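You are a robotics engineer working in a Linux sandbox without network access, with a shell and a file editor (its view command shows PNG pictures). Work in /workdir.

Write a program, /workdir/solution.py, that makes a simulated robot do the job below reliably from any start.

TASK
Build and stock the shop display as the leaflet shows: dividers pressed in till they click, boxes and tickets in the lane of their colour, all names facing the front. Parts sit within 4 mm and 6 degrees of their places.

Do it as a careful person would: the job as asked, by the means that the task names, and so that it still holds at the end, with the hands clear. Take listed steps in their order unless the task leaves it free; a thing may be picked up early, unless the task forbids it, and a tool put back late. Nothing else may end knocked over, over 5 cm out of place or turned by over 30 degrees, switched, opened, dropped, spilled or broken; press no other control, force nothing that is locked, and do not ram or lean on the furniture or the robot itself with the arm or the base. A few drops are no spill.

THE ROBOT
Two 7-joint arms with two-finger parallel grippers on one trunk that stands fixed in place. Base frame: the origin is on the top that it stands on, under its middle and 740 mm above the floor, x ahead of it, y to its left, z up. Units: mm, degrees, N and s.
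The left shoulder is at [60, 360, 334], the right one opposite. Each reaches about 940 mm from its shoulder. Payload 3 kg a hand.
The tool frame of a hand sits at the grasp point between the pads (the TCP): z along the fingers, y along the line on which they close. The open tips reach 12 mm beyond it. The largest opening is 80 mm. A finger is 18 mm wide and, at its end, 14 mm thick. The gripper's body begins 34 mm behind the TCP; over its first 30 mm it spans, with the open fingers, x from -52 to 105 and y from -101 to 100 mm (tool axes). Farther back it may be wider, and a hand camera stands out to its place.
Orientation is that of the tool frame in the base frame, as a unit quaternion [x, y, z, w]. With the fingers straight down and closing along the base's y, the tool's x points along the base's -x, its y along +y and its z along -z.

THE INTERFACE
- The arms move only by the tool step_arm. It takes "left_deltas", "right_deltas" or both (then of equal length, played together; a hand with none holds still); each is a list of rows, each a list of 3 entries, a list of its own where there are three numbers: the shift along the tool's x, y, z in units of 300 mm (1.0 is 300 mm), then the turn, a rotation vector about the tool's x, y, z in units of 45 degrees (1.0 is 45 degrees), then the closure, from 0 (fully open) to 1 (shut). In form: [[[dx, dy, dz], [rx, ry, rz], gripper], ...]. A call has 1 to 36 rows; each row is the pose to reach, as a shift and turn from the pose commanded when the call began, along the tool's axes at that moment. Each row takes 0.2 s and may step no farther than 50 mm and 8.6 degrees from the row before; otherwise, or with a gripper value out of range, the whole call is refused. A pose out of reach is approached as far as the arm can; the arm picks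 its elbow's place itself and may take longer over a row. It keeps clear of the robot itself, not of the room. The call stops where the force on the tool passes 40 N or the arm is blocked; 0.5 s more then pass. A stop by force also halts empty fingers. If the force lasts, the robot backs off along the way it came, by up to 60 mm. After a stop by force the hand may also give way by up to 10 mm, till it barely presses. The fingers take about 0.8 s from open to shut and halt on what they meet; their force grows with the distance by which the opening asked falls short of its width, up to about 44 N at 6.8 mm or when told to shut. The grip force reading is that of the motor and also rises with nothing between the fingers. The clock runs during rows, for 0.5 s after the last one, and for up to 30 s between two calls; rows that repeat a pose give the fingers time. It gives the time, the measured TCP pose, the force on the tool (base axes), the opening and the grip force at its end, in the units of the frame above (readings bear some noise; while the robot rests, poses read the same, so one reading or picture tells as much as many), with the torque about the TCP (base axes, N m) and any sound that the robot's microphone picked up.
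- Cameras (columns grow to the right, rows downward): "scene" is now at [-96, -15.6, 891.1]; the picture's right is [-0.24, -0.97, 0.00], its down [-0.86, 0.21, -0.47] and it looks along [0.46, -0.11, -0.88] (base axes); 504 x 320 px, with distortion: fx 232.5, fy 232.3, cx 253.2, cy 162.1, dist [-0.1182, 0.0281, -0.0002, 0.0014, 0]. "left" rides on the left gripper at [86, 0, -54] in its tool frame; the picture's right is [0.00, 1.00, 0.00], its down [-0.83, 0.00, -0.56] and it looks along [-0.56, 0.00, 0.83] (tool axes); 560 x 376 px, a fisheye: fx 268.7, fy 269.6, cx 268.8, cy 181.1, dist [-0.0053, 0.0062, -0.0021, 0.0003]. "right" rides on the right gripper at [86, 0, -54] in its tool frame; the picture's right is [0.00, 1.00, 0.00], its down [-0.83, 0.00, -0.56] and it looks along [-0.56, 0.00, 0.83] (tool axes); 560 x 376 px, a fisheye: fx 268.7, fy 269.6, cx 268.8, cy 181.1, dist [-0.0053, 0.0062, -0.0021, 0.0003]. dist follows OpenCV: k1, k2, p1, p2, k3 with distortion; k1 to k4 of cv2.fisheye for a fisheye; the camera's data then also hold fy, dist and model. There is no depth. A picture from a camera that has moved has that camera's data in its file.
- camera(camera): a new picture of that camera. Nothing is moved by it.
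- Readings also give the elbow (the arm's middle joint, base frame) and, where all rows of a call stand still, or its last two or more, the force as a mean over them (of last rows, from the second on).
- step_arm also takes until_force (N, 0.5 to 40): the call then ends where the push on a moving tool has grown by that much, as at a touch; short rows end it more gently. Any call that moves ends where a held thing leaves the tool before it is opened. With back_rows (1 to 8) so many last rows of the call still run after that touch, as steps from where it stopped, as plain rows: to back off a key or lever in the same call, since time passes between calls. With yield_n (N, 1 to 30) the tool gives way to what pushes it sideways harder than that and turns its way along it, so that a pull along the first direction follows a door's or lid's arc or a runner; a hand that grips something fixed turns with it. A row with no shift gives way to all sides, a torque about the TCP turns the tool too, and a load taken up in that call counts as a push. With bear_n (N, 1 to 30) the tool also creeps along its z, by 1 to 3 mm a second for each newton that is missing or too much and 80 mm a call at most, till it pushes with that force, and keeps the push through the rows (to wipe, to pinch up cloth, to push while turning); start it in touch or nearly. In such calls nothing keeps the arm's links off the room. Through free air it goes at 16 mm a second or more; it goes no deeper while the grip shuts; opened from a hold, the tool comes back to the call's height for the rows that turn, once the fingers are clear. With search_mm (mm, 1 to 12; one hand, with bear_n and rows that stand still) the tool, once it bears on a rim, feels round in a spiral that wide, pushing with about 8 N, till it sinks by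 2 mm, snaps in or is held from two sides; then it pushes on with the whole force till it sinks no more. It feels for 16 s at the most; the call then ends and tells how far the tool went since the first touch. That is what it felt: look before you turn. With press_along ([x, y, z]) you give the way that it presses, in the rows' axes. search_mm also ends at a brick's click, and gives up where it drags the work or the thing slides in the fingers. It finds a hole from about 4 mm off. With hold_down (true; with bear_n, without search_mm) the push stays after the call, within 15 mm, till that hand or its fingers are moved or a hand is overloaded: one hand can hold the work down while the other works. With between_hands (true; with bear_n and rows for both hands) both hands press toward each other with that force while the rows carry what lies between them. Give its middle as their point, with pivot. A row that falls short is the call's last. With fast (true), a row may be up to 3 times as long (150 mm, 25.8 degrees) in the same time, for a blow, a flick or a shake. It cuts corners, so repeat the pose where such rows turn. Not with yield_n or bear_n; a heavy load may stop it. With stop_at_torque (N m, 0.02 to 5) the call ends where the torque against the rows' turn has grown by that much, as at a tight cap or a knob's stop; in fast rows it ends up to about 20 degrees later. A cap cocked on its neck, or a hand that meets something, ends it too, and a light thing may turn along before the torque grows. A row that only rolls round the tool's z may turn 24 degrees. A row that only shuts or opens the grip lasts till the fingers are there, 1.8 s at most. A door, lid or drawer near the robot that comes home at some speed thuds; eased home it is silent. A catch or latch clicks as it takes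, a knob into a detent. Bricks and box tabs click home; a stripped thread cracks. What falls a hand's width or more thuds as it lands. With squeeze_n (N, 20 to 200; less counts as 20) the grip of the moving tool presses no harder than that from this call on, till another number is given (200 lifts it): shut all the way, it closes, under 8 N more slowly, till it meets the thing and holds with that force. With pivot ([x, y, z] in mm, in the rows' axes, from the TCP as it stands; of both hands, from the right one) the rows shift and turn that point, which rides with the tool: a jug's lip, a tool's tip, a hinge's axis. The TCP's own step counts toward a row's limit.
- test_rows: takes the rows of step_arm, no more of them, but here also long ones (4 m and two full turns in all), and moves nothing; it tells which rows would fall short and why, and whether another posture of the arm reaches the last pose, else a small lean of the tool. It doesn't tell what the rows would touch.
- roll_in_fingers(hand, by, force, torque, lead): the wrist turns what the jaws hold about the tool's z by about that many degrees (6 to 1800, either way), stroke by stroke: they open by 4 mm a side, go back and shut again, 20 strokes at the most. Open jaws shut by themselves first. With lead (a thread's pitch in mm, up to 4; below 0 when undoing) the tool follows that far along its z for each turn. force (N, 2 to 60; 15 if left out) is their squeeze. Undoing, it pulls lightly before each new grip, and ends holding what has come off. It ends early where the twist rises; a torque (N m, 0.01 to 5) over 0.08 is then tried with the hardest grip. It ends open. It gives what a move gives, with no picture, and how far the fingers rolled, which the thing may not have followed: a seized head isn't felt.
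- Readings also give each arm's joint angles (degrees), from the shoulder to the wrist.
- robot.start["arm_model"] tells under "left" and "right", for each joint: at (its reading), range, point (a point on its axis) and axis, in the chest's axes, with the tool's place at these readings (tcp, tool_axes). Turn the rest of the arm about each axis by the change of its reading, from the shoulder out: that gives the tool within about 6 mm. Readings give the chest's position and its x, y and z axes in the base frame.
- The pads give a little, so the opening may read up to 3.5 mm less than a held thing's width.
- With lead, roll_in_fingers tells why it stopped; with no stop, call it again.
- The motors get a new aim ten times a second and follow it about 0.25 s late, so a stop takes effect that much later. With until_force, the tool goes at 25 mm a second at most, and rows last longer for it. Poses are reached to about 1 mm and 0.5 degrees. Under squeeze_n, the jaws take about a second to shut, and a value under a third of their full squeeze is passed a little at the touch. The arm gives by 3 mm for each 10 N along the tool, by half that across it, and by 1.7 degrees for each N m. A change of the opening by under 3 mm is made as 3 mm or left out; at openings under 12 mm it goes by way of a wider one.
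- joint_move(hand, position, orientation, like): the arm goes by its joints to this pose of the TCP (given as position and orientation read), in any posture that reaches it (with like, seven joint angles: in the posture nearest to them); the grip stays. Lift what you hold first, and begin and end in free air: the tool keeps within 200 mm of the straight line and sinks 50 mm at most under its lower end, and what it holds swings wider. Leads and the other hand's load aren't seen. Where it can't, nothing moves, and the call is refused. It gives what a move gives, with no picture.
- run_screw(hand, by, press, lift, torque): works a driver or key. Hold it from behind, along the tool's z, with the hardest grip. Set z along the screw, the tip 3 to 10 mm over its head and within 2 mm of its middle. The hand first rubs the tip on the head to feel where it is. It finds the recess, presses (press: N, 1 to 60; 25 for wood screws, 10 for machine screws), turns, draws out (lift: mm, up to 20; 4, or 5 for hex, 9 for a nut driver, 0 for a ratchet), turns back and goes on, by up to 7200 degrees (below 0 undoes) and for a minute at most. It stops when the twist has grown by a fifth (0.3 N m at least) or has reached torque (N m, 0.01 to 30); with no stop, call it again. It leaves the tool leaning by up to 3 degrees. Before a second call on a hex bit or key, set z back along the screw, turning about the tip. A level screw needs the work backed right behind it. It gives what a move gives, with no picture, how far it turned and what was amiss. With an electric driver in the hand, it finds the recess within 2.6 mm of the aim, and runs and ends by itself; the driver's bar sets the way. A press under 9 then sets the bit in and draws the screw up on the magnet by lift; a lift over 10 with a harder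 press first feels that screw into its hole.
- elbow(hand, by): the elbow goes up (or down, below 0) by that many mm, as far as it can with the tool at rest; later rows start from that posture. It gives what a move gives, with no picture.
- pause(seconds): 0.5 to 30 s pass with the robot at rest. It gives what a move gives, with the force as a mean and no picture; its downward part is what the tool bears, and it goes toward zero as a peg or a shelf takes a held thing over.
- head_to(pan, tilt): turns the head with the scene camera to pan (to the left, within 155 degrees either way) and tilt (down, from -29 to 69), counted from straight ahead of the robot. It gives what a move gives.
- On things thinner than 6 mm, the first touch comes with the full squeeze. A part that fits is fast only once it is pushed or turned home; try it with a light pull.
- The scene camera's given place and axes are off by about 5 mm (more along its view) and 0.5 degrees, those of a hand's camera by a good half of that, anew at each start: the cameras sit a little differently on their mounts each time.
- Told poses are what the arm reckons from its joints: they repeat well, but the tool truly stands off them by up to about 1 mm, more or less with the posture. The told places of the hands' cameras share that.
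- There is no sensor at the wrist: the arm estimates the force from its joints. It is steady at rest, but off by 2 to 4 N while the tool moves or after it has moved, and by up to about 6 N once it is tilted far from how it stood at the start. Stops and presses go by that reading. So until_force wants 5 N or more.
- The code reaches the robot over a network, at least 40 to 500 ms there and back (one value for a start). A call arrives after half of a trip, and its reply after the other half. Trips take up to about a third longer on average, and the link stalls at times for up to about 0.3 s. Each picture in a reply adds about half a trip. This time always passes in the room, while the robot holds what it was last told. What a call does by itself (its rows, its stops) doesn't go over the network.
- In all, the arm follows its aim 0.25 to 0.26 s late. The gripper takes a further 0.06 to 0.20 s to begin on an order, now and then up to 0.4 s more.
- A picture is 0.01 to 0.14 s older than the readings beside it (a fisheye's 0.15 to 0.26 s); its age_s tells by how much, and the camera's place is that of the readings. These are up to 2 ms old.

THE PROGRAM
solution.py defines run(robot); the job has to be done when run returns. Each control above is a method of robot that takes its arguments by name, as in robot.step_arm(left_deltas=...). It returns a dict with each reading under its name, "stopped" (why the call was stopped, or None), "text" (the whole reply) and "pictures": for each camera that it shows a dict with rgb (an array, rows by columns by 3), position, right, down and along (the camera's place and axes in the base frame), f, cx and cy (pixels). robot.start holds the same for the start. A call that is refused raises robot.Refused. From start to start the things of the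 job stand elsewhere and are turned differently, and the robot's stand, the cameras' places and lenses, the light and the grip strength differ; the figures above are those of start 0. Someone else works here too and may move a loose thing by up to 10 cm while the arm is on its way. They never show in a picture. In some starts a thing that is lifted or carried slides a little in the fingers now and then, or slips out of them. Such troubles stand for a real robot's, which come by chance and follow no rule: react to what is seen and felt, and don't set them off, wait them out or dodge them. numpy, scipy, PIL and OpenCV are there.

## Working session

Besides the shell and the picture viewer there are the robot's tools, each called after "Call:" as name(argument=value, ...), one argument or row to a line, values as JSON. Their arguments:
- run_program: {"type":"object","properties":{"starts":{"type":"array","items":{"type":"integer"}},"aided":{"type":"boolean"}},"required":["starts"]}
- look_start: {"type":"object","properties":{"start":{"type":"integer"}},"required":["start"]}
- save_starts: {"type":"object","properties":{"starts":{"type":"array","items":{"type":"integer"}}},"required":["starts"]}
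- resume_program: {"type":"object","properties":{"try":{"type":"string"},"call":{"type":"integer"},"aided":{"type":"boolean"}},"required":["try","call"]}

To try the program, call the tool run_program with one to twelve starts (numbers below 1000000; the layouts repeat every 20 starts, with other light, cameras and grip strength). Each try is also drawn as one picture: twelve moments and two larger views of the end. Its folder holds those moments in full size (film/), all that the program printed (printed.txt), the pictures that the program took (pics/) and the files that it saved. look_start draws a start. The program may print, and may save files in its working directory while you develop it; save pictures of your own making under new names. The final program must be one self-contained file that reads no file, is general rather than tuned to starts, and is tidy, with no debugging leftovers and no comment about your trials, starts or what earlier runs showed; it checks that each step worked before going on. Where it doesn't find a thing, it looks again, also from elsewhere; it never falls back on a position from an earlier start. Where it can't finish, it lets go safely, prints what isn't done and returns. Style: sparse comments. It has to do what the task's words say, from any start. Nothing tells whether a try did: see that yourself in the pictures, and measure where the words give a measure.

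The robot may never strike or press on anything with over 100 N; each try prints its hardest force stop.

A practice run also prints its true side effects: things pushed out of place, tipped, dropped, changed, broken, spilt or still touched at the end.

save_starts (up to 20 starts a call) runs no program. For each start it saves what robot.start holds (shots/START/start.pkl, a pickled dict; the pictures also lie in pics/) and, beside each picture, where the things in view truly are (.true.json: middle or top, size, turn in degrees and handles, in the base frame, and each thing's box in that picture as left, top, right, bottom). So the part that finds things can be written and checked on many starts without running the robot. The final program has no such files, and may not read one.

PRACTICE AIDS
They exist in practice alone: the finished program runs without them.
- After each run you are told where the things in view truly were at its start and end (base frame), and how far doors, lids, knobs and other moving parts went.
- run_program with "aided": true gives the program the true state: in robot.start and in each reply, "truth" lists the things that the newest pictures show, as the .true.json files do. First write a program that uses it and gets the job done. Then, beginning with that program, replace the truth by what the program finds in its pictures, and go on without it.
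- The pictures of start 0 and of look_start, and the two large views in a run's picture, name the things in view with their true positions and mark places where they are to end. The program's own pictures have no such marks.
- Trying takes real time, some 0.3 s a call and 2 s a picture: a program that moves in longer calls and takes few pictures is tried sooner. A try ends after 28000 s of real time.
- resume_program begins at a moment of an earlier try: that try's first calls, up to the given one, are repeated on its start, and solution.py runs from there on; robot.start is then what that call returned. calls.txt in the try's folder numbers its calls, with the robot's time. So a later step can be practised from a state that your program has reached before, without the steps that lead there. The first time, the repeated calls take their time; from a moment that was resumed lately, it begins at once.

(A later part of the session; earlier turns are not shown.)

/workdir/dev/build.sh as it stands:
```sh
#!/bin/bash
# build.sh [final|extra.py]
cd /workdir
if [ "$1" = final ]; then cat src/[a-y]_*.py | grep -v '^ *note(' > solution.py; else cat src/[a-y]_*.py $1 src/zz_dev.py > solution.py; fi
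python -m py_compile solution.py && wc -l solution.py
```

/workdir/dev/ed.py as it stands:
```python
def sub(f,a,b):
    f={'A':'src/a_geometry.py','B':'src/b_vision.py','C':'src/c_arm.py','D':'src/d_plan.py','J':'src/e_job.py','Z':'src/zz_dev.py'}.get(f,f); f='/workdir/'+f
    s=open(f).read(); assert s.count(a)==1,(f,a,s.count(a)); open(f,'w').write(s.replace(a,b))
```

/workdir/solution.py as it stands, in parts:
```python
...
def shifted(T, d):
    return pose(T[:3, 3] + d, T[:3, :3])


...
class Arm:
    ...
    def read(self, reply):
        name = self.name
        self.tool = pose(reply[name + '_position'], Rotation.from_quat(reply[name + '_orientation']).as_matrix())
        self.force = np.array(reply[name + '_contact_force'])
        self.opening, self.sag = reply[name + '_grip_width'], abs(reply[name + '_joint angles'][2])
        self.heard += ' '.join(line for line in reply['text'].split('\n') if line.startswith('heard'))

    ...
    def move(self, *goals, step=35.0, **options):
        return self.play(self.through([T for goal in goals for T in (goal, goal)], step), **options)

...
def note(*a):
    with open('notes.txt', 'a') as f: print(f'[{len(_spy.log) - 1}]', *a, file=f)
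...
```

```bash
cd /workdir && cat src/b_vision.py
```

```text
class Thing:
    def __init__(self, kind, T, colour=None, shape=None):
        self.kind, self.shape, self.pose = kind, shape or SHAPES[kind], T
        self.colour = colour or kind
        self.quality = self.seen = self.evidence = self.inside = self.plain = 0.0
        self.placed = self.handled = self.studied = False

    def at(self, T):
        return Thing(self.kind, T, self.colour, self.shape)

    @property
    def middle(self):
        return carry(self.pose, self.shape.middle)

    @property
    def upright(self):
        return self.pose[2, 2] > 0.985

    @property
    def flat(self):
        return np.abs(self.pose[2, :3]).max() > 0.9995

    @property
    def absent(self):
        return self.seen > 30 and self.quality < 0.3

    @property
    def heights(self):
        z = carry(self.pose, self.shape.at)[:, 2]
        return z.min(), z.max()

    def distance(self, points):
        return self.shape.distance(carry(inv(self.pose), points))

    def sits_at(self, T):
        return (np.linalg.norm(self.middle - self.at(T).middle) < (4.5 if self.kind == 'ticket' else 3.5)
                and np.linalg.norm(rotvec(self.pose @ inv(T))) < 5)

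    def __str__(self):
        return self.kind if self.colour == self.kind else f'{self.colour} {self.kind}'


# ---------------------------------------------------------------- pictures

def ramp(x, lo, hi):
    return np.clip((x - lo) / (hi - lo), 0, 1)


def sample(image, uv):
    flat = np.ascontiguousarray(uv, np.float32).reshape(-1, 2)
    padded = np.resize(flat, (len(flat) // 1024 + 1, 1024, 2))
    out = cv2.remap(image, padded, None, cv2.INTER_LINEAR)
    return out.reshape(-1, *image.shape[2:])[:len(flat)].reshape(uv.shape[:-1] + image.shape[2:])


# The lanes' colours against grey: red over green and blue over green.
TINTS = {'teal': (-1, 0), 'orange': (0.6, -0.8), 'purple': (0.5, 0.85)}


class View:
    def __init__(self, picture, arm=None):
        self.arm, self.rgb = arm, picture['rgb']
        axes = np.array([picture['right'], picture['down'], picture['along']]).T
        self.told = pose(picture['position'], Rotation.from_matrix(axes).as_matrix())
        self.focal = np.array([picture['f'], picture['fy']])
        self.centre = np.array([picture['cx'], picture['cy']])
        self.dist, self.fisheye = picture['dist'], picture['model'] == 'fisheye'
        soft = cv2.GaussianBlur(self.rgb.astype(np.float32), (0, 0), 0.7)
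        self.tone = np.log(soft + 40)
        r, g, b = np.log(soft + 4).transpose(2, 0, 1)
        self.hue = np.dstack([r - g, b - g, (r + g + b) / 3])
        self.open = np.pad(np.ones(np.subtract(r.shape, 10), np.float32), 5)
        self.maps = {}
        if arm:
            rows, columns = np.indices(r.shape)
            palm = [block(-19, 20, y, y + 20, -64, -33) for y in range(-100, 100, 20)]
            self.open *= np.hypot(columns - self.centre[0], rows - self.centre[1]) < 280
            self.open *= 1 - self.cover(palm + fingers(arm.opening, 1.0), arm.tool, 2)

    def camera(self):
        return self.told @ self.arm.mount_error if self.arm else self.told

    def lens(self, p):
        k = self.dist
        r = np.hypot(p[..., 0], p[..., 1]) + 1e-9
        if self.fisheye:
            t = np.minimum(np.arctan2(r, p[..., 2]), 1.6)
            bent = t * np.polyval([k[3], k[2], k[1], k[0], 1], t * t)
        else:
            t = r / np.maximum(p[..., 2], 1)
            bent = t * np.polyval([k[4], k[1], k[0], 1], t * t)
        return p[..., :2] * (bent / r)[..., None] * self.focal + self.centre

    def project(self, points):
        return self.lens(carry(inv(self.camera()), points))

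    def cover(self, prisms, T, grow):
        mask = np.zeros(self.open.shape, np.uint8)
        t = np.linspace(0, 1, 9)[:, None, None]
        for p in prisms:
            a, b = p.corners[np.array(p.edges)[:, :2].T]
            uv = self.project(carry(T, (a + t * (b - a)).reshape(-1, 3)))
            cv2.fillConvexPoly(mask, cv2.convexHull(np.round(uv).astype(np.int32)), 1)
        return cv2.dilate(mask, np.ones((2 * grow + 1,) * 2, np.uint8))

    def shows(self, points, others):
        seen = sample(self.open, self.project(points)) > 0.99
        for thing in others:
            back = inv(thing.pose)
            seen &= ~thing.shape.hides(carry(back, self.camera()[:3, 3]), carry(back, points))
        return seen

    def wood(self):
        if self.arm and self.arm.wood is not None:
            return self.arm.wood
        return np.median(self.hue[self.open > 0, :2], 0) + (0.18, -0.3)

    def likeness(self, colour):
        """How much each pixel looks like that colour, judged against the board's wood."""
        if colour not in self.maps:
            u, v = (self.hue[..., :2] - self.wood()).transpose(2, 0, 1)
            light = self.hue[..., 2]
            if colour == 'wood':
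                like = ramp(-np.hypot(u, v), -0.16, -0.1)
            elif colour == 'header':
                like = ramp(u, 0.3, 0.6) * ramp(v, 0.1, 0.25)
            elif colour == 'teal':
                like = ramp(-u, 0.42, 0.6)
            elif colour == 'orange':
                like = ramp(u - v, 0.25, 0.45) * ramp(-v, 0.05, 0.2)
            elif colour == 'purple':
                like = ramp(v + 0.5 * u, 0.45, 0.62) * ramp(v - u, 0.25, 0.4)
            elif colour == 'panel':
                like = ramp(u + 0.4 * v, 0.02, 0.1) * ramp(v, 0.13, 0.22) * ramp(u - v, -0.5, -0.38)
            else:
                around = cv2.morphologyEx(light, cv2.MORPH_CLOSE, np.ones((35, 35), np.uint8))
                dull = ramp(-np.hypot(u + 0.15, v - 0.3), -0.5, -0.35)
                if colour == 'rail':
                    grey = ramp(-np.hypot(u + 0.2, v - 0.37), -0.16, -0.09) * ramp(u + v, 0.07, 0.13)
                    like = np.maximum(grey, ramp(around - light, 0.3, 0.7) * dull)
                else:
                    like = (ramp(v - 0.5 * u, 0.09, 0.18) * ramp(-np.abs(u + 0.45 * v), -0.13, -0.07)
                            * ramp(light - around, -0.9, -0.6) * dull)
            self.maps[colour] = like.astype(np.float32)
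        return self.maps[colour]

    def ink(self, colour, uv, seen):
        """How far the print hides a part's own colour at these pixels."""
        if colour == 'panel':
            return sample(self.likeness('header'), uv)
        tint = sample(self.hue, uv)[:, :2] - self.wood() - (-0.2, 0.37)
        depth = tint @ unit(np.array(TINTS[colour]))
        return 1 - ramp(depth / max(np.percentile(depth[seen], 85), 0.4), 0.25, 0.85)

    def votes(self, colour, others):
        """For or against a part of that colour at each pixel; neither where a known thing accounts for it."""
        like = np.maximum(self.likeness(colour), self.likeness('header') * (colour == 'panel'))
        like = cv2.morphologyEx(like, cv2.MORPH_CLOSE, np.ones((9, 9), np.uint8))
        if colour in LANES:
            like = np.maximum(like, binary_fill_holes(like > 0.5) & (like <= 0.5))
        pro, con = like * self.open, (1 - like) * self.open
        for thing in others:
            con *= 1 - self.cover(thing.shape.prisms, thing.pose, 1)
            if thing.kind == 'base':
                lanes = {c: self.cover(lane(y), thing.pose, 2) for c, y in LANES.items()}
                plate = self.cover(BASE.prisms, thing.pose, 2) > sum(lanes.values()) * (colour == 'divider')
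                pro *= 1 - lanes.get(colour, plate | (self.cover([LABEL], thing.pose, 3) > 0))
            elif colour not in LANES or colour == thing.colour:
                pro *= 1 - self.cover(thing.shape.prisms, thing.pose, 2)
        return cv2.GaussianBlur(pro - con, (0, 0), 1.5)


class Edges:
    """The edges of a thing that a view should show, and the picture's profile across them."""

    def __init__(self, view, thing, others, reach):
        shape, T = thing.shape, thing.pose
        eye = carry(inv(T), view.camera()[:3, 3])
        facing = ((eye - shape.at) * shape.faces).sum(-1) > 0
        clipped = thing.kind == 'ticket' and abs(T[2, 0]) < 0.3 and thing.heights[0] < BOARD + 5
        k = np.flatnonzero(facing.any(0) & (carry(T, shape.at)[:, 2] > (BOARD + 13 if clipped else -np.inf)))
        k = k[view.shows(carry(T, shape.at[k]), [thing] + others)]
        self.view, self.at = view, shape.at[k]
        self.outline = (shape.convex & ~facing.all(0))[k]
        self.uv = view.project(carry(T, self.at))
        along = view.project(carry(T, self.at + shape.along[k])) - self.uv
        self.length = np.linalg.norm(along, axis=1)
        along = unit(along)
        out = view.project(carry(T, self.at + 0.3 * shape.faces[:, k].sum(0))) - self.uv
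        self.normal = along[:, ::-1] * (-1, 1)
        self.normal *= np.where((self.normal * out).sum(1) < 0, -1, 1)[:, None]
        self.steps = np.arange(-reach, reach + 0.1, 0.5)
        self.across = self.uv[:, None] + self.steps[:, None] * self.normal[:, None]
        strip = sum(sample(view.tone, self.across + s * along[:, None]) for s in (-1.5, 0, 1.5)) / 3
        self.strength = np.linalg.norm(np.gradient(strip, 0.5, axis=1), axis=2) * sample(view.open, self.across)

    def response(self, colour):
        response = self.strength / (self.strength + 0.08)
        if colour != 'base':
            like = self.view.likeness(colour)
            step = 1.5 * self.normal[:, None]
            leaving = sample(like, self.across - step) - sample(like, self.across + step)
            response = response + 0.7 * self.outline[:, None] * leaving
        return response

    def nearest(self, within):
        """The offset of the strongest edge nearby, and its weight."""
        s = self.strength
        peak = (s[:, 1:-1] >= s[:, 2:]) & (s[:, 1:-1] > s[:, :-2])
        score = peak * s[:, 1:-1] * np.exp(-0.5 * (self.steps[1:-1] / (0.6 * within)) ** 2)
        j, i = score.argmax(1) + 1, np.arange(len(s))
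        a, b, c = s[i, j - 1], s[i, j], s[i, j + 1]
        offset = self.steps[j] + np.clip(0.25 * (a - c) / (a - 2 * b + c - 1e-9), -0.5, 0.5)
        return offset, peak.any(1) * ramp(b, 0.02, 0.12) * np.minimum(self.length, 1)

    def rates(self, T, moves, camera=False):
        """Pixels that each edge shifts by, for each small move of the thing or the camera."""
        back = inv(self.view.camera())
        return np.array([((self.view.lens(carry(inv(M) @ back @ T if camera else back @ T @ M, self.at))
                           - self.uv) * self.normal).sum(1) for M in moves]).T


def best_offset(rates, response):
    rng = np.random.default_rng(0)
    best, rows = np.zeros((1, rates.shape[1])), np.arange(len(rates))
    for scale, blur in ((1.0, 4.0), (0.4, 2.5), (0.15, 1.2), (0.06, 0.7)):
        x = np.r_[best, best[rng.integers(len(best), size=1000)] + scale * rng.normal(size=(1000, best.shape[1]))]
        column = np.clip(np.round(2 * x @ rates.T).astype(int) + response.shape[1] // 2, 0, response.shape[1] - 1)
        score = gaussian_filter1d(response, blur, axis=1)[rows, column].mean(1) - 0.003 * (x ** 2).sum(1)
        best = x[np.argsort(-score)[:12]]
    return best[0]


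def fit(thing, views, others, freedom, searches=1, calibrate=None):
    """Moves a copy of the thing onto the edges in the views. Each row of freedom is a likely twist."""
    freedom = np.diag(freedom) if np.ndim(freedom) == 1 else freedom
    thing = thing.at(thing.pose)
    moves = [twist(0.1 * row) for row in freedom]
    mounting = np.diag([3, 3, 3, 0.4, 0.4, 0.4])
    drift = np.zeros(len(moves) + (6 if calibrate else 0))
    for within in [None] * searches + [2.5, 1.8, 1.3, 1.3]:
        edges = [Edges(view, thing, others, 3 if within else 28) for view in views]
        edges = [e for e in edges if len(e.at)]
        if sum(len(e.at) for e in edges) < 12:
            return thing
        rates = 10 * np.concatenate([e.rates(thing.pose, moves) for e in edges])
        if calibrate:
            rates = np.c_[rates, 10 * np.concatenate(
                [e.rates(thing.pose, [twist(0.1 * row) for row in mounting], True) for e in edges])]
        if within:
            offset, weight = np.concatenate([e.nearest(within) for e in edges], axis=1)
            x = np.zeros(len(drift))
            for _ in range(6):
                w = weight / (1 + ((offset - rates @ x) / (0.5 * within)) ** 2) ** 2
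                x = np.linalg.solve(rates.T @ (rates * w[:, None]) + np.eye(len(x)), rates.T @ (w * offset) - drift)
        else:
            every = len(rates) // 700 + 1
            x = best_offset(rates[::every], np.concatenate([e.response(thing.colour) for e in edges])[::every])
        drift += x
        thing.pose = thing.pose @ twist(x[:len(moves)] @ freedom)
        if calibrate:
            calibrate.mount_error = calibrate.mount_error @ twist(x[len(moves):] @ mounting)
    length = np.concatenate([np.minimum(e.length, 1) for e in edges])
    outline = length * np.concatenate([e.outline for e in edges])
    miss = offset - rates @ x
    # Each view may be off by a pixel or so as a whole.
    for e, k in zip(edges, np.split(np.arange(len(miss)), np.cumsum([len(e.at) for e in edges]))):
        pull = e.normal.T * weight[k] / (1 + miss[k] ** 2 / 2)
        miss[k] -= e.normal @ np.linalg.solve(pull @ e.normal + 2 * np.eye(2), pull @ miss[k]) * (len(edges) > 1)
    hit = (np.abs(miss) < 1.0) * ramp(weight / (length + 1e-9), 0, 0.3)
    thing.seen = outline.sum()
    thing.quality = hit @ outline / (thing.seen + 5)
    thing.evidence = (hit - 0.4) @ length
    if thing.kind != 'base':
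        inside = np.concatenate([sample(e.view.likeness(thing.colour), e.uv - 2 * e.normal) for e in edges])
        thing.inside = inside @ outline / (thing.seen + 1e-9)
        thing.quality *= ramp(thing.inside, 0, 0.45)
    return thing


def standing(kind, colour, views, others, lo, hi, count):
    """Upright poses on the board where the views agree on the thing's colour, and not around it."""
    shape, cell = SHAPES[kind], 2.0
    levels = shape.hi[2] * np.array([0.3, 0.6, 0.9])
    xs, ys = (np.arange(lo[k], hi[k], cell) for k in (0, 1))
    points = grid(xs, ys, BOARD + levels)
    votes, counts = 0, 0
    for view in views:
        free = view.open.copy()
        for thing in others:
            free *= 1 - view.cover(thing.shape.prisms, thing.pose, 1)
        both = sample(np.dstack([free * (2 * view.likeness(colour) - 1), free]), view.project(points))
        votes, counts = votes + both[:, 0], counts + both[:, 1]
    votes = (votes / (counts + 0.7)).reshape(len(xs), len(ys), -1).astype(np.float32)
    rest = pose(-shape.middle * (1, 1, 0))
    half = int(np.linalg.norm((shape.hi - shape.lo)[:2]) / 2 / cell) + 6
    span = cell * np.arange(-half, half + 1)
    gap = shape.distance(carry(inv(rest), grid(span, span, levels))).reshape(len(span), len(span), -1)
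    inner, rim = ramp(-gap, -1, 0.5), (gap > 4) & (gap < 10)
    kernel = (inner / inner.sum() - 0.6 * rim / rim.sum()).astype(np.float32)
    yaws = np.arange(0, 360 if kind == 'divider' else 180, 180 // (half + 4))
    scores = []
    for yaw in yaws:
        turned = cv2.warpAffine(kernel, cv2.getRotationMatrix2D((half, half), int(yaw), 1), kernel.shape[:2])
        turned = turned.reshape(kernel.shape)
        scores.append(sum(cv2.filter2D(votes[..., k], -1, turned[..., k], borderType=cv2.BORDER_REPLICATE)
                          for k in range(len(levels))))
    best, turn = np.max(scores, 0), yaws[np.argmax(scores, 0)]
    found = []
    while len(found) < count and best.max() > 0.28:
        i, j = np.unravel_index(best.argmax(), best.shape)
        found.append(Thing(kind, pose((xs[i], ys[j], BOARD), rot(Z * turn[i, j])) @ rest, colour))
        cv2.circle(best, (int(j), int(i)), 10, -1, -1)
    return found


def skin(shape, step):
    """Points on the faces of a shape's bounds, with normals as long as the area that each stands for."""
    size = shape.hi - shape.lo
    points, normals = [], []
    for (k, axis), sign in product(enumerate((X, Y, Z)), (-1, 1)):
        cells = np.where(axis, 1, np.ceil(size / step))
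        at = shape.lo + (grid(*map(np.arange, cells)) + 0.5) * size / cells
        at = at[shape.distance(at) < 3] + sign * axis * size / 2
        points += list(at - shape.middle)
        normals += [sign * axis * size.prod() / size[k] / cells.prod()] * len(at)
    return np.array(points), np.array(normals)


def tumbled(kind, colour, views, others, furniture, lo, hi, count):
    """Poses, any way up, in which the thing's outline covers most of its colour and little else."""
    shape, rng = SHAPES[kind], np.random.default_rng(0)
    at, normals = skin(shape, np.sqrt((shape.hi - shape.lo) @ np.roll(shape.hi - shape.lo, 1) / 45))
    maps = [view.votes(colour, others) for view in views]

    def score(turns, middles):
        R = turns.as_matrix().transpose(0, 2, 1)
        points = at @ R + middles[:, None]
        over = (np.abs(carry(inv(others[0].pose), points)[..., :2]) < SHAPES['board'].hi[:2]).all(-1)
        rise = np.maximum((BOARD * over - points[..., 2]).max(1), 0)
        middles[:, 2] += rise
        points[..., 2] += rise[:, None]
        return sum((np.maximum((unit(view.camera()[:3, 3] - points) * (normals @ R)).sum(-1), 0)
                    * sample(votes, view.project(points))).sum(1) for view, votes in zip(views, maps))

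    seeds = grid(np.arange(lo[0], hi[0], 5), np.arange(lo[1], hi[1], 5), np.arange(3, 100, 7))
    agreed = np.mean([sample(cv2.blur(votes, (9, 9)), view.project(seeds)) for view, votes in zip(views, maps)], 0)
    remote = seeds[:, 2] + np.linalg.norm(seeds[:, :2] - (lo + hi)[:2] / 2, axis=1)
    seeds, agreed = seeds[agreed > 0.2], (agreed / (1 + remote / 400))[agreed > 0.2]
    agreed[np.any([thing.distance(seeds) < 0 for thing in others + furniture], 0)] = 0
    found = []
    while len(found) < count and agreed.max(initial=0) > 0.12:
        seed = seeds[agreed.argmax()]
        turns = Rotation.from_quat(rng.normal(size=(3000, 4)))
        turns = Rotation.concatenate([turns[:1500], Rotation.from_rotvec(rng.uniform(0, 7, (1500, 1)) * Z)
                                      * Rotation.create_group('O')[rng.integers(24, size=1500)]])
        middles = seed + rng.normal(size=(3000, 3)) * (0.35 * shape.radius, 0.35 * shape.radius, 5)
        for keep, scale in ((80, 1), (50, 0.8), (30, 0.6), (20, 0.4), (10, 0.25), (5, 0.15)):
            best = np.resize(np.argsort(-score(turns, middles))[:keep], 1000)
            noise = scale * rng.normal(size=(2, 1000, 3)) * (np.arange(1000) >= keep)[:, None]
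            turns = Rotation.from_rotvec(8 / shape.radius * noise[0]) * turns[best]
            middles = middles[best] + 5 * noise[1]
        k = score(turns, middles).argmax()
        found.append(Thing(kind, pose(middles[k], turns[k].as_matrix()) @ pose(-shape.middle), colour))
        agreed[(found[-1].distance(seeds) < 10) | (np.linalg.norm(seeds - seed, axis=1) < 25)] = 0
    return found


STANDING = {'box': [4, 4, 0.7, 0.5, 0.5, 8], 'ticket': [3, 3, 0.5, 0.3, 0.5, 6], 'divider': [4, 3, 0.7, 2, 0.3, 3],
            'rail': [3, 5, 0.7, 0.3, 1, 2], 'panel': [4, 5, 0.7, 0.3, 3, 2]}
# What is printed on the parts: how much of each patch is inked, and where it lies.
PRINT = {'box': [(1.0, block(-14, -12, -19.5, 19.5, 23.8, 50.2)), (0.35, block(-14, -12, -18, 18, 57, 63.5)),
                 (0.9, block(12, 14, -18.5, 18.5, 4.5, 27)), (0.15, block(12, 14, -19, 19, 33, 66)),
                 (0.35, block(-2.2, 2.2, -19, 19, 71, 73))]
         + [(0.8, block(-14, -12, y - 2.5, y + 2.5, 11.4, 16.4)) for y in (-13.8, -4.6, 4.6, 13.8)],
         'ticket': [(1.0, block(-2, -1, -16, 16, 21, 34.5)), (0.3, block(-2, -1, -14, 14, 13.5, 19))],
         'panel': [(1.0, block(-3, -1, -91, 91, 112, 152))]}


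def twists_about(point, axes, sizes):
    """Shifts along and turns about three axes through a point."""
    rows = np.diag(np.asarray(sizes, float)).reshape(6, 2, 3) @ axes.T
    rows[:, 0] -= np.cross(np.radians(rows[:, 1]), point)
    return rows.reshape(6, 6)


def looseness(thing):
    """The twists by which a thing at rest may be off its supposed pose."""
    if thing.upright:
        return np.diag(STANDING[thing.kind])
    sizes = [4, 4, 0.7, 0.5, 0.5, 5] if thing.flat else [4, 4, 3, 4, 4, 5]
    return twists_about(thing.shape.middle, thing.pose[:3, :3].T, sizes)


def flips(thing):
    return [thing.pose @ twist(np.r_[0, 0, 0, v], thing.shape.middle) for v in (0 * Z, 180 * X, 180 * Z, 180 * Y)]


def laid_flat(thing, broad=False):
    """The thing as it would rest on its lowest face, or on a broad one, on the board or the table."""
    axes = thing.pose[:3, :3].T[[np.argmin(thing.shape.hi - thing.shape.lo)] if broad else ...]
    up = max(np.r_[axes, -axes], key=lambda axis: axis[2])
    thing = thing.at(twist(np.r_[0, 0, 0, unit(np.cross(up, Z)) * angle(up, Z)], thing.middle) @ thing.pose)
    low = thing.heights[0]
    return thing.at(shifted(thing.pose, Z * (BOARD * (low > BOARD / 2) - low)))


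def centred(thing):
    """The thing's pose, moved so that it rests on the origin."""
    return shifted(thing.pose, -np.r_[thing.middle[:2], thing.heights[0]])


def printed(kind, points):
    return sum(level * (Shape([patch]).distance(points) < 0) for level, patch in PRINT[kind])


def face_shift(ticket, view):
    """How far the view shows a ticket's printed face from where it should be; None if it shows none."""
    around = grid([-1.5], np.arange(-30, 31), np.arange(0, 52))
    ink = view.ink(ticket.colour, view.project(carry(ticket.pose, around)), around[:, 0] < 0)
    wanted = np.maximum(printed('ticket', around), np.abs(around[:, 1]) > 20)
    ink, wanted = (values.reshape(61, 52).astype(np.float32) for values in (ink, wanted))
    match = cv2.matchTemplate(ink, cv2.GaussianBlur(wanted[7:54, 8:38], (0, 0), 1.2), cv2.TM_CCOEFF_NORMED)
    y, z = np.unravel_index(match.argmax(), match.shape)
    return (0, y - 7, z - 8) if match.max() > 0.58 else None


def read_print(thing, views, others, handled):
    """Turns a symmetric thing the way its print shows; also tells how plain that is, from 0 to 1."""
    shape, step = thing.shape, thing.shape.radius / 40
    at, normals = skin(shape, step)
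    inner = ((np.abs(at) < shape.hi - shape.middle - 2) | (normals != 0)).all(1)
    at, normals = carry(thing.pose, at[inner] + shape.middle), unit(normals[inner]) @ thing.pose[:3, :3].T
    weight, ink = 1e-9, 0
    for view in views:
        sight = view.camera()[:3, 3] - at
        w = (ramp((unit(sight) * normals).sum(1), 0.15, 0.6) * ramp(step / np.linalg.norm(sight, axis=1), 0.001, 0.006)
             * view.shows(at, others) * (at[:, 2] > BOARD + 13 * thing.upright))
        if w.any():
            weight, ink = weight + w, ink + w * view.ink(thing.colour, view.project(at), w > 0)
    poses, any_way = flips(thing), handled and thing.kind == 'ticket'
    if thing.kind == 'ticket':
        poses += flips(thing.at(thing.pose @ twist(np.r_[0, 0, 0, 90 * X], shape.middle)))
    prints = np.array([printed(thing.kind, carry(inv(T), at)) for T in poses])
    rise = np.array([T[2, 2] for T in poses])
    expected = 3 * np.eye(len(poses))[0] if any_way else 25 * rise
    misfit = (np.minimum(weight, 1) * (prints - ink / weight) ** 2).sum(1) - expected
    best = misfit.argmin()
    difference = (np.minimum(weight, 1) * (prints - prints[best]) ** 2).sum(1)
    rivals = [k for k in range(len(poses)) if k != best and (any_way or rise[k] > 0.9 or rise[best] < 0.9)]
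    thing.pose = poses[best]
    return ((misfit - misfit[best]) / (difference + 60))[rivals].min()


def settle(guess, views, others):
    """Fits a thing from a rough pose, whichever way round; plain tells how sure that is."""
    kind, handled = guess.kind, guess.handled
    if guess.upright and abs(guess.pose[2, 3] - BOARD) < 7:
        guess = laid_flat(guess)
    ways = [guess.pose] if kind in PRINT else flips(guess)[::2 if guess.upright else 1]
    fits = [fit(Thing(kind, T, guess.colour), views, others, looseness(guess), 2) for T in ways]
    if kind == 'rail' and guess.upright:
        framed = (fit(Thing(kind, T, shape=FRAMED_RAIL), views, others, looseness(guess), 2) for T in ways)
        fits = [b if b.evidence > a.evidence and abs(skew(b.pose, others[0].pose)) < 2 else a
                for a, b in zip(fits, framed)]
    best, *rest = sorted(fits, key=lambda t: -t.evidence)
    if kind == 'ticket' and guess.upright and handled:
        leaning = max((fit(best.at(best.pose @ twist(np.r_[0, 0, 0, lean * Y], 25 * Z)), views, others, looseness(best))
                       for lean in (8, -8)), key=lambda t: t.evidence)
        best = leaning if leaning.evidence > 1.15 * best.evidence else best
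    flat = laid_flat(best)
    on_edge = kind == 'ticket' and np.abs(best.pose[2, 1:3]).max() > 0.96
    if (not guess.upright and np.linalg.norm(flat.middle - best.middle) < 5
            and (on_edge or np.abs(best.pose[2, :3]).max() > 0.99)):
        flat = fit(flat, views, others, looseness(flat) / 2)
        best = flat if on_edge or flat.evidence > 0.85 * best.evidence else best
    if rest:
        best.plain = (best.evidence - rest[0].evidence) / max(best.evidence, 60) * (best.evidence > 0)
    return best


def refit(thing, goal, views, others):
    """The fit at the goal, or a clearly better one above it, where a part would be that has not gone in."""
    starts = (thing.at(shifted(goal, Z * rise)) for rise in (0, 7, 14, 21))
    seated, *proud = (fit(start, views, others, looseness(start) / 2) for start in starts)
    best = max(proud, key=lambda t: t.evidence)
    return best if thing.kind != 'divider' and best.evidence > 1.25 * seated.evidence + 15 else seated


def sift(found, others, furniture, count):
    """The best fits that rest on something, are clear of other things, and are no pictures on the leaflet."""
    kept = []
    for thing in sorted(found, key=lambda t: -t.quality - 0.12 * t.upright):
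        edges = carry(thing.pose, thing.shape.at)
        core = (edges + thing.middle) / 2
        if (thing.quality > (0.4 if thing.kind == 'ticket' and thing.upright else 0.5)
                and (edges[:, 2].min() < BOARD + 20 or any(other.distance(edges).min() < 8 for other in others))
                and all((other.distance(core) < 0).mean() < 0.05 for other in others + kept)
                and all(np.median(other.distance(core)) > 9 for other in furniture)):
            kept.append(thing)
    return kept[:count]


def detect(kind, colour, views, others, furniture, lo, hi, count):
    found = [settle(guess, views, others) for guess in standing(kind, colour, views, others, lo, hi, count + 3)]
    sure = [thing for thing in sift(found, others, furniture, count) if thing.quality > 0.75]
    if len(sure) < count:
        found += [settle(guess, views, others + sure)
                  for guess in tumbled(kind, colour, views, others + sure, furniture, lo, hi, count - len(sure) + 3)]
    return sift(found, others, furniture, count)


def spot_base(view):
    """The base's rough pose, from its three coloured lanes."""
    places = grid(np.arange(150, 600, 4), np.arange(-350, 350, 4), [BOARD])
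    best = (0.6, None)
    for yaw in range(-45, 46, 5):
        R = rot(Z * yaw)
        shares = []
        for colour, lane in LANES.items():
            tops = np.array([(x, lane + y, 21 if x < -6 else 44) for x in (-35, -20, 5, 20, 35) for y in (-18, 0, 18)])
            shares.append(sample(view.likeness(colour), view.project(places[:, None] + tops @ R.T)).mean(1))
        score = np.mean(shares, 0) * (np.min(shares, 0) > 0.4) - abs(yaw) / 1000
        if score.max() > best[0]:
            best = score.max(), pose(places[score > score.max() - 0.03].mean(0), R)
    return best[1]
```

```bash
cd /workdir && dev/build.sh final && awk 'length>120' solution.py; grep -n "note(\|truth\|_RESUME\|open(" solution.py; python - <<'P'
import ast, re, collections
src=open('/workdir/solution.py').read(); tree=ast.parse(src)
words=collections.Counter(re.findall(r'[A-Za-z_]\w*', src))
for n in ast.walk(tree):
    if isinstance(n,(ast.FunctionDef,ast.ClassDef)) and words[n.name]<2: print('unused def',n.name)
for n in tree.body:
    if isinstance(n,ast.Assign):
        for t in ast.walk(n.targets[0]):
            if isinstance(t,ast.Name) and words[t.id]<2: print('unused const',t.id)
    if isinstance(n,(ast.Import,ast.ImportFrom)):
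        for a in n.names:
            if words[(a.asname or a.name)]<2: print('unused import',a.name)
for f in ast.walk(tree):
    if isinstance(f,ast.FunctionDef):
        st={x.id for x in ast.walk(f) if isinstance(x,ast.Name) and isinstance(x.ctx,ast.Store)}|{a.arg for a in f.args.args}
        ld={x.id for x in ast.walk(f) if isinstance(x,ast.Name) and isinstance(x.ctx,ast.Load)}
        u=st-ld-{'_','self'}
        if u: print(f.name,u)
attrs=collections.Counter(x.attr for x in ast.walk(tree) if isinstance(x,ast.Attribute) and isinstance(x.ctx,ast.Load))
print({x.attr for x in ast.walk(tree) if isinstance(x,ast.Attribute) and isinstance(x.ctx,ast.Store)}-set(attrs))
# undefined names
import builtins
glob={n.name for n in tree.body if isinstance(n,(ast.FunctionDef,ast.ClassDef))}|{t.id for n in tree.body if isinstance(n,ast.Assign) for t in ast.walk(n.targets[0]) if isinstance(t,ast.Name)}|{(a.asname or a.name) for n in tree.body if isinstance(n,(ast.Import,ast.ImportFrom)) for a in n.names}|set(dir(builtins))
def check(f, outer):
    loc={x.id for x in ast.walk(f) if isinstance(x,ast.Name) and isinstance(x.ctx,ast.Store)}|{a.arg for x in ast.walk(f) if isinstance(x,ast.arguments) for a in x.args+x.kwonlyargs+[y for y in (x.vararg,x.kwarg) if y]}|{x.name for x in ast.walk(f) if isinstance(x,(ast.FunctionDef,ast.ExceptHandler))}
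    for x in ast.walk(f):
        if isinstance(x,ast.Name) and x.id not in loc|outer: print('undefined',f.name,x.id)
for n in tree.body:
    for f in ([n] if isinstance(n,ast.FunctionDef) else [m for m in n.body if isinstance(m,ast.FunctionDef)] if isinstance(n,ast.ClassDef) else []): check(f,glob)
P
```

```text
2093 solution.py
unused def run
unused def __str__
lower {'touched'}
set()
```

```bash
cd /workdir && python - <<'P'
import sys; sys.path.insert(0,'dev')
from ed import sub
sub('J', """            touched = arm.move(shifted(tool, -Z * (0 if hanging else 5)), step=1.2 if kind == 'ticket' else 35,
                               until_force=6 if kind == 'ticket' else 7, touching=True)
""", """            arm.move(shifted(tool, -Z * (0 if hanging else 5)), step=1.2 if kind == 'ticket' else 35,
                     until_force=6 if kind == 'ticket' else 7, touching=True)
""")
sub('J', "note('lower', kind, touched, round", "note('lower', kind, round")
P
dev/build.sh final && cp solution.py dev/final_072.py && rm -rf /tmp/src_072 && cp -r src /tmp/src_072
```

```text
2093 solution.py
```

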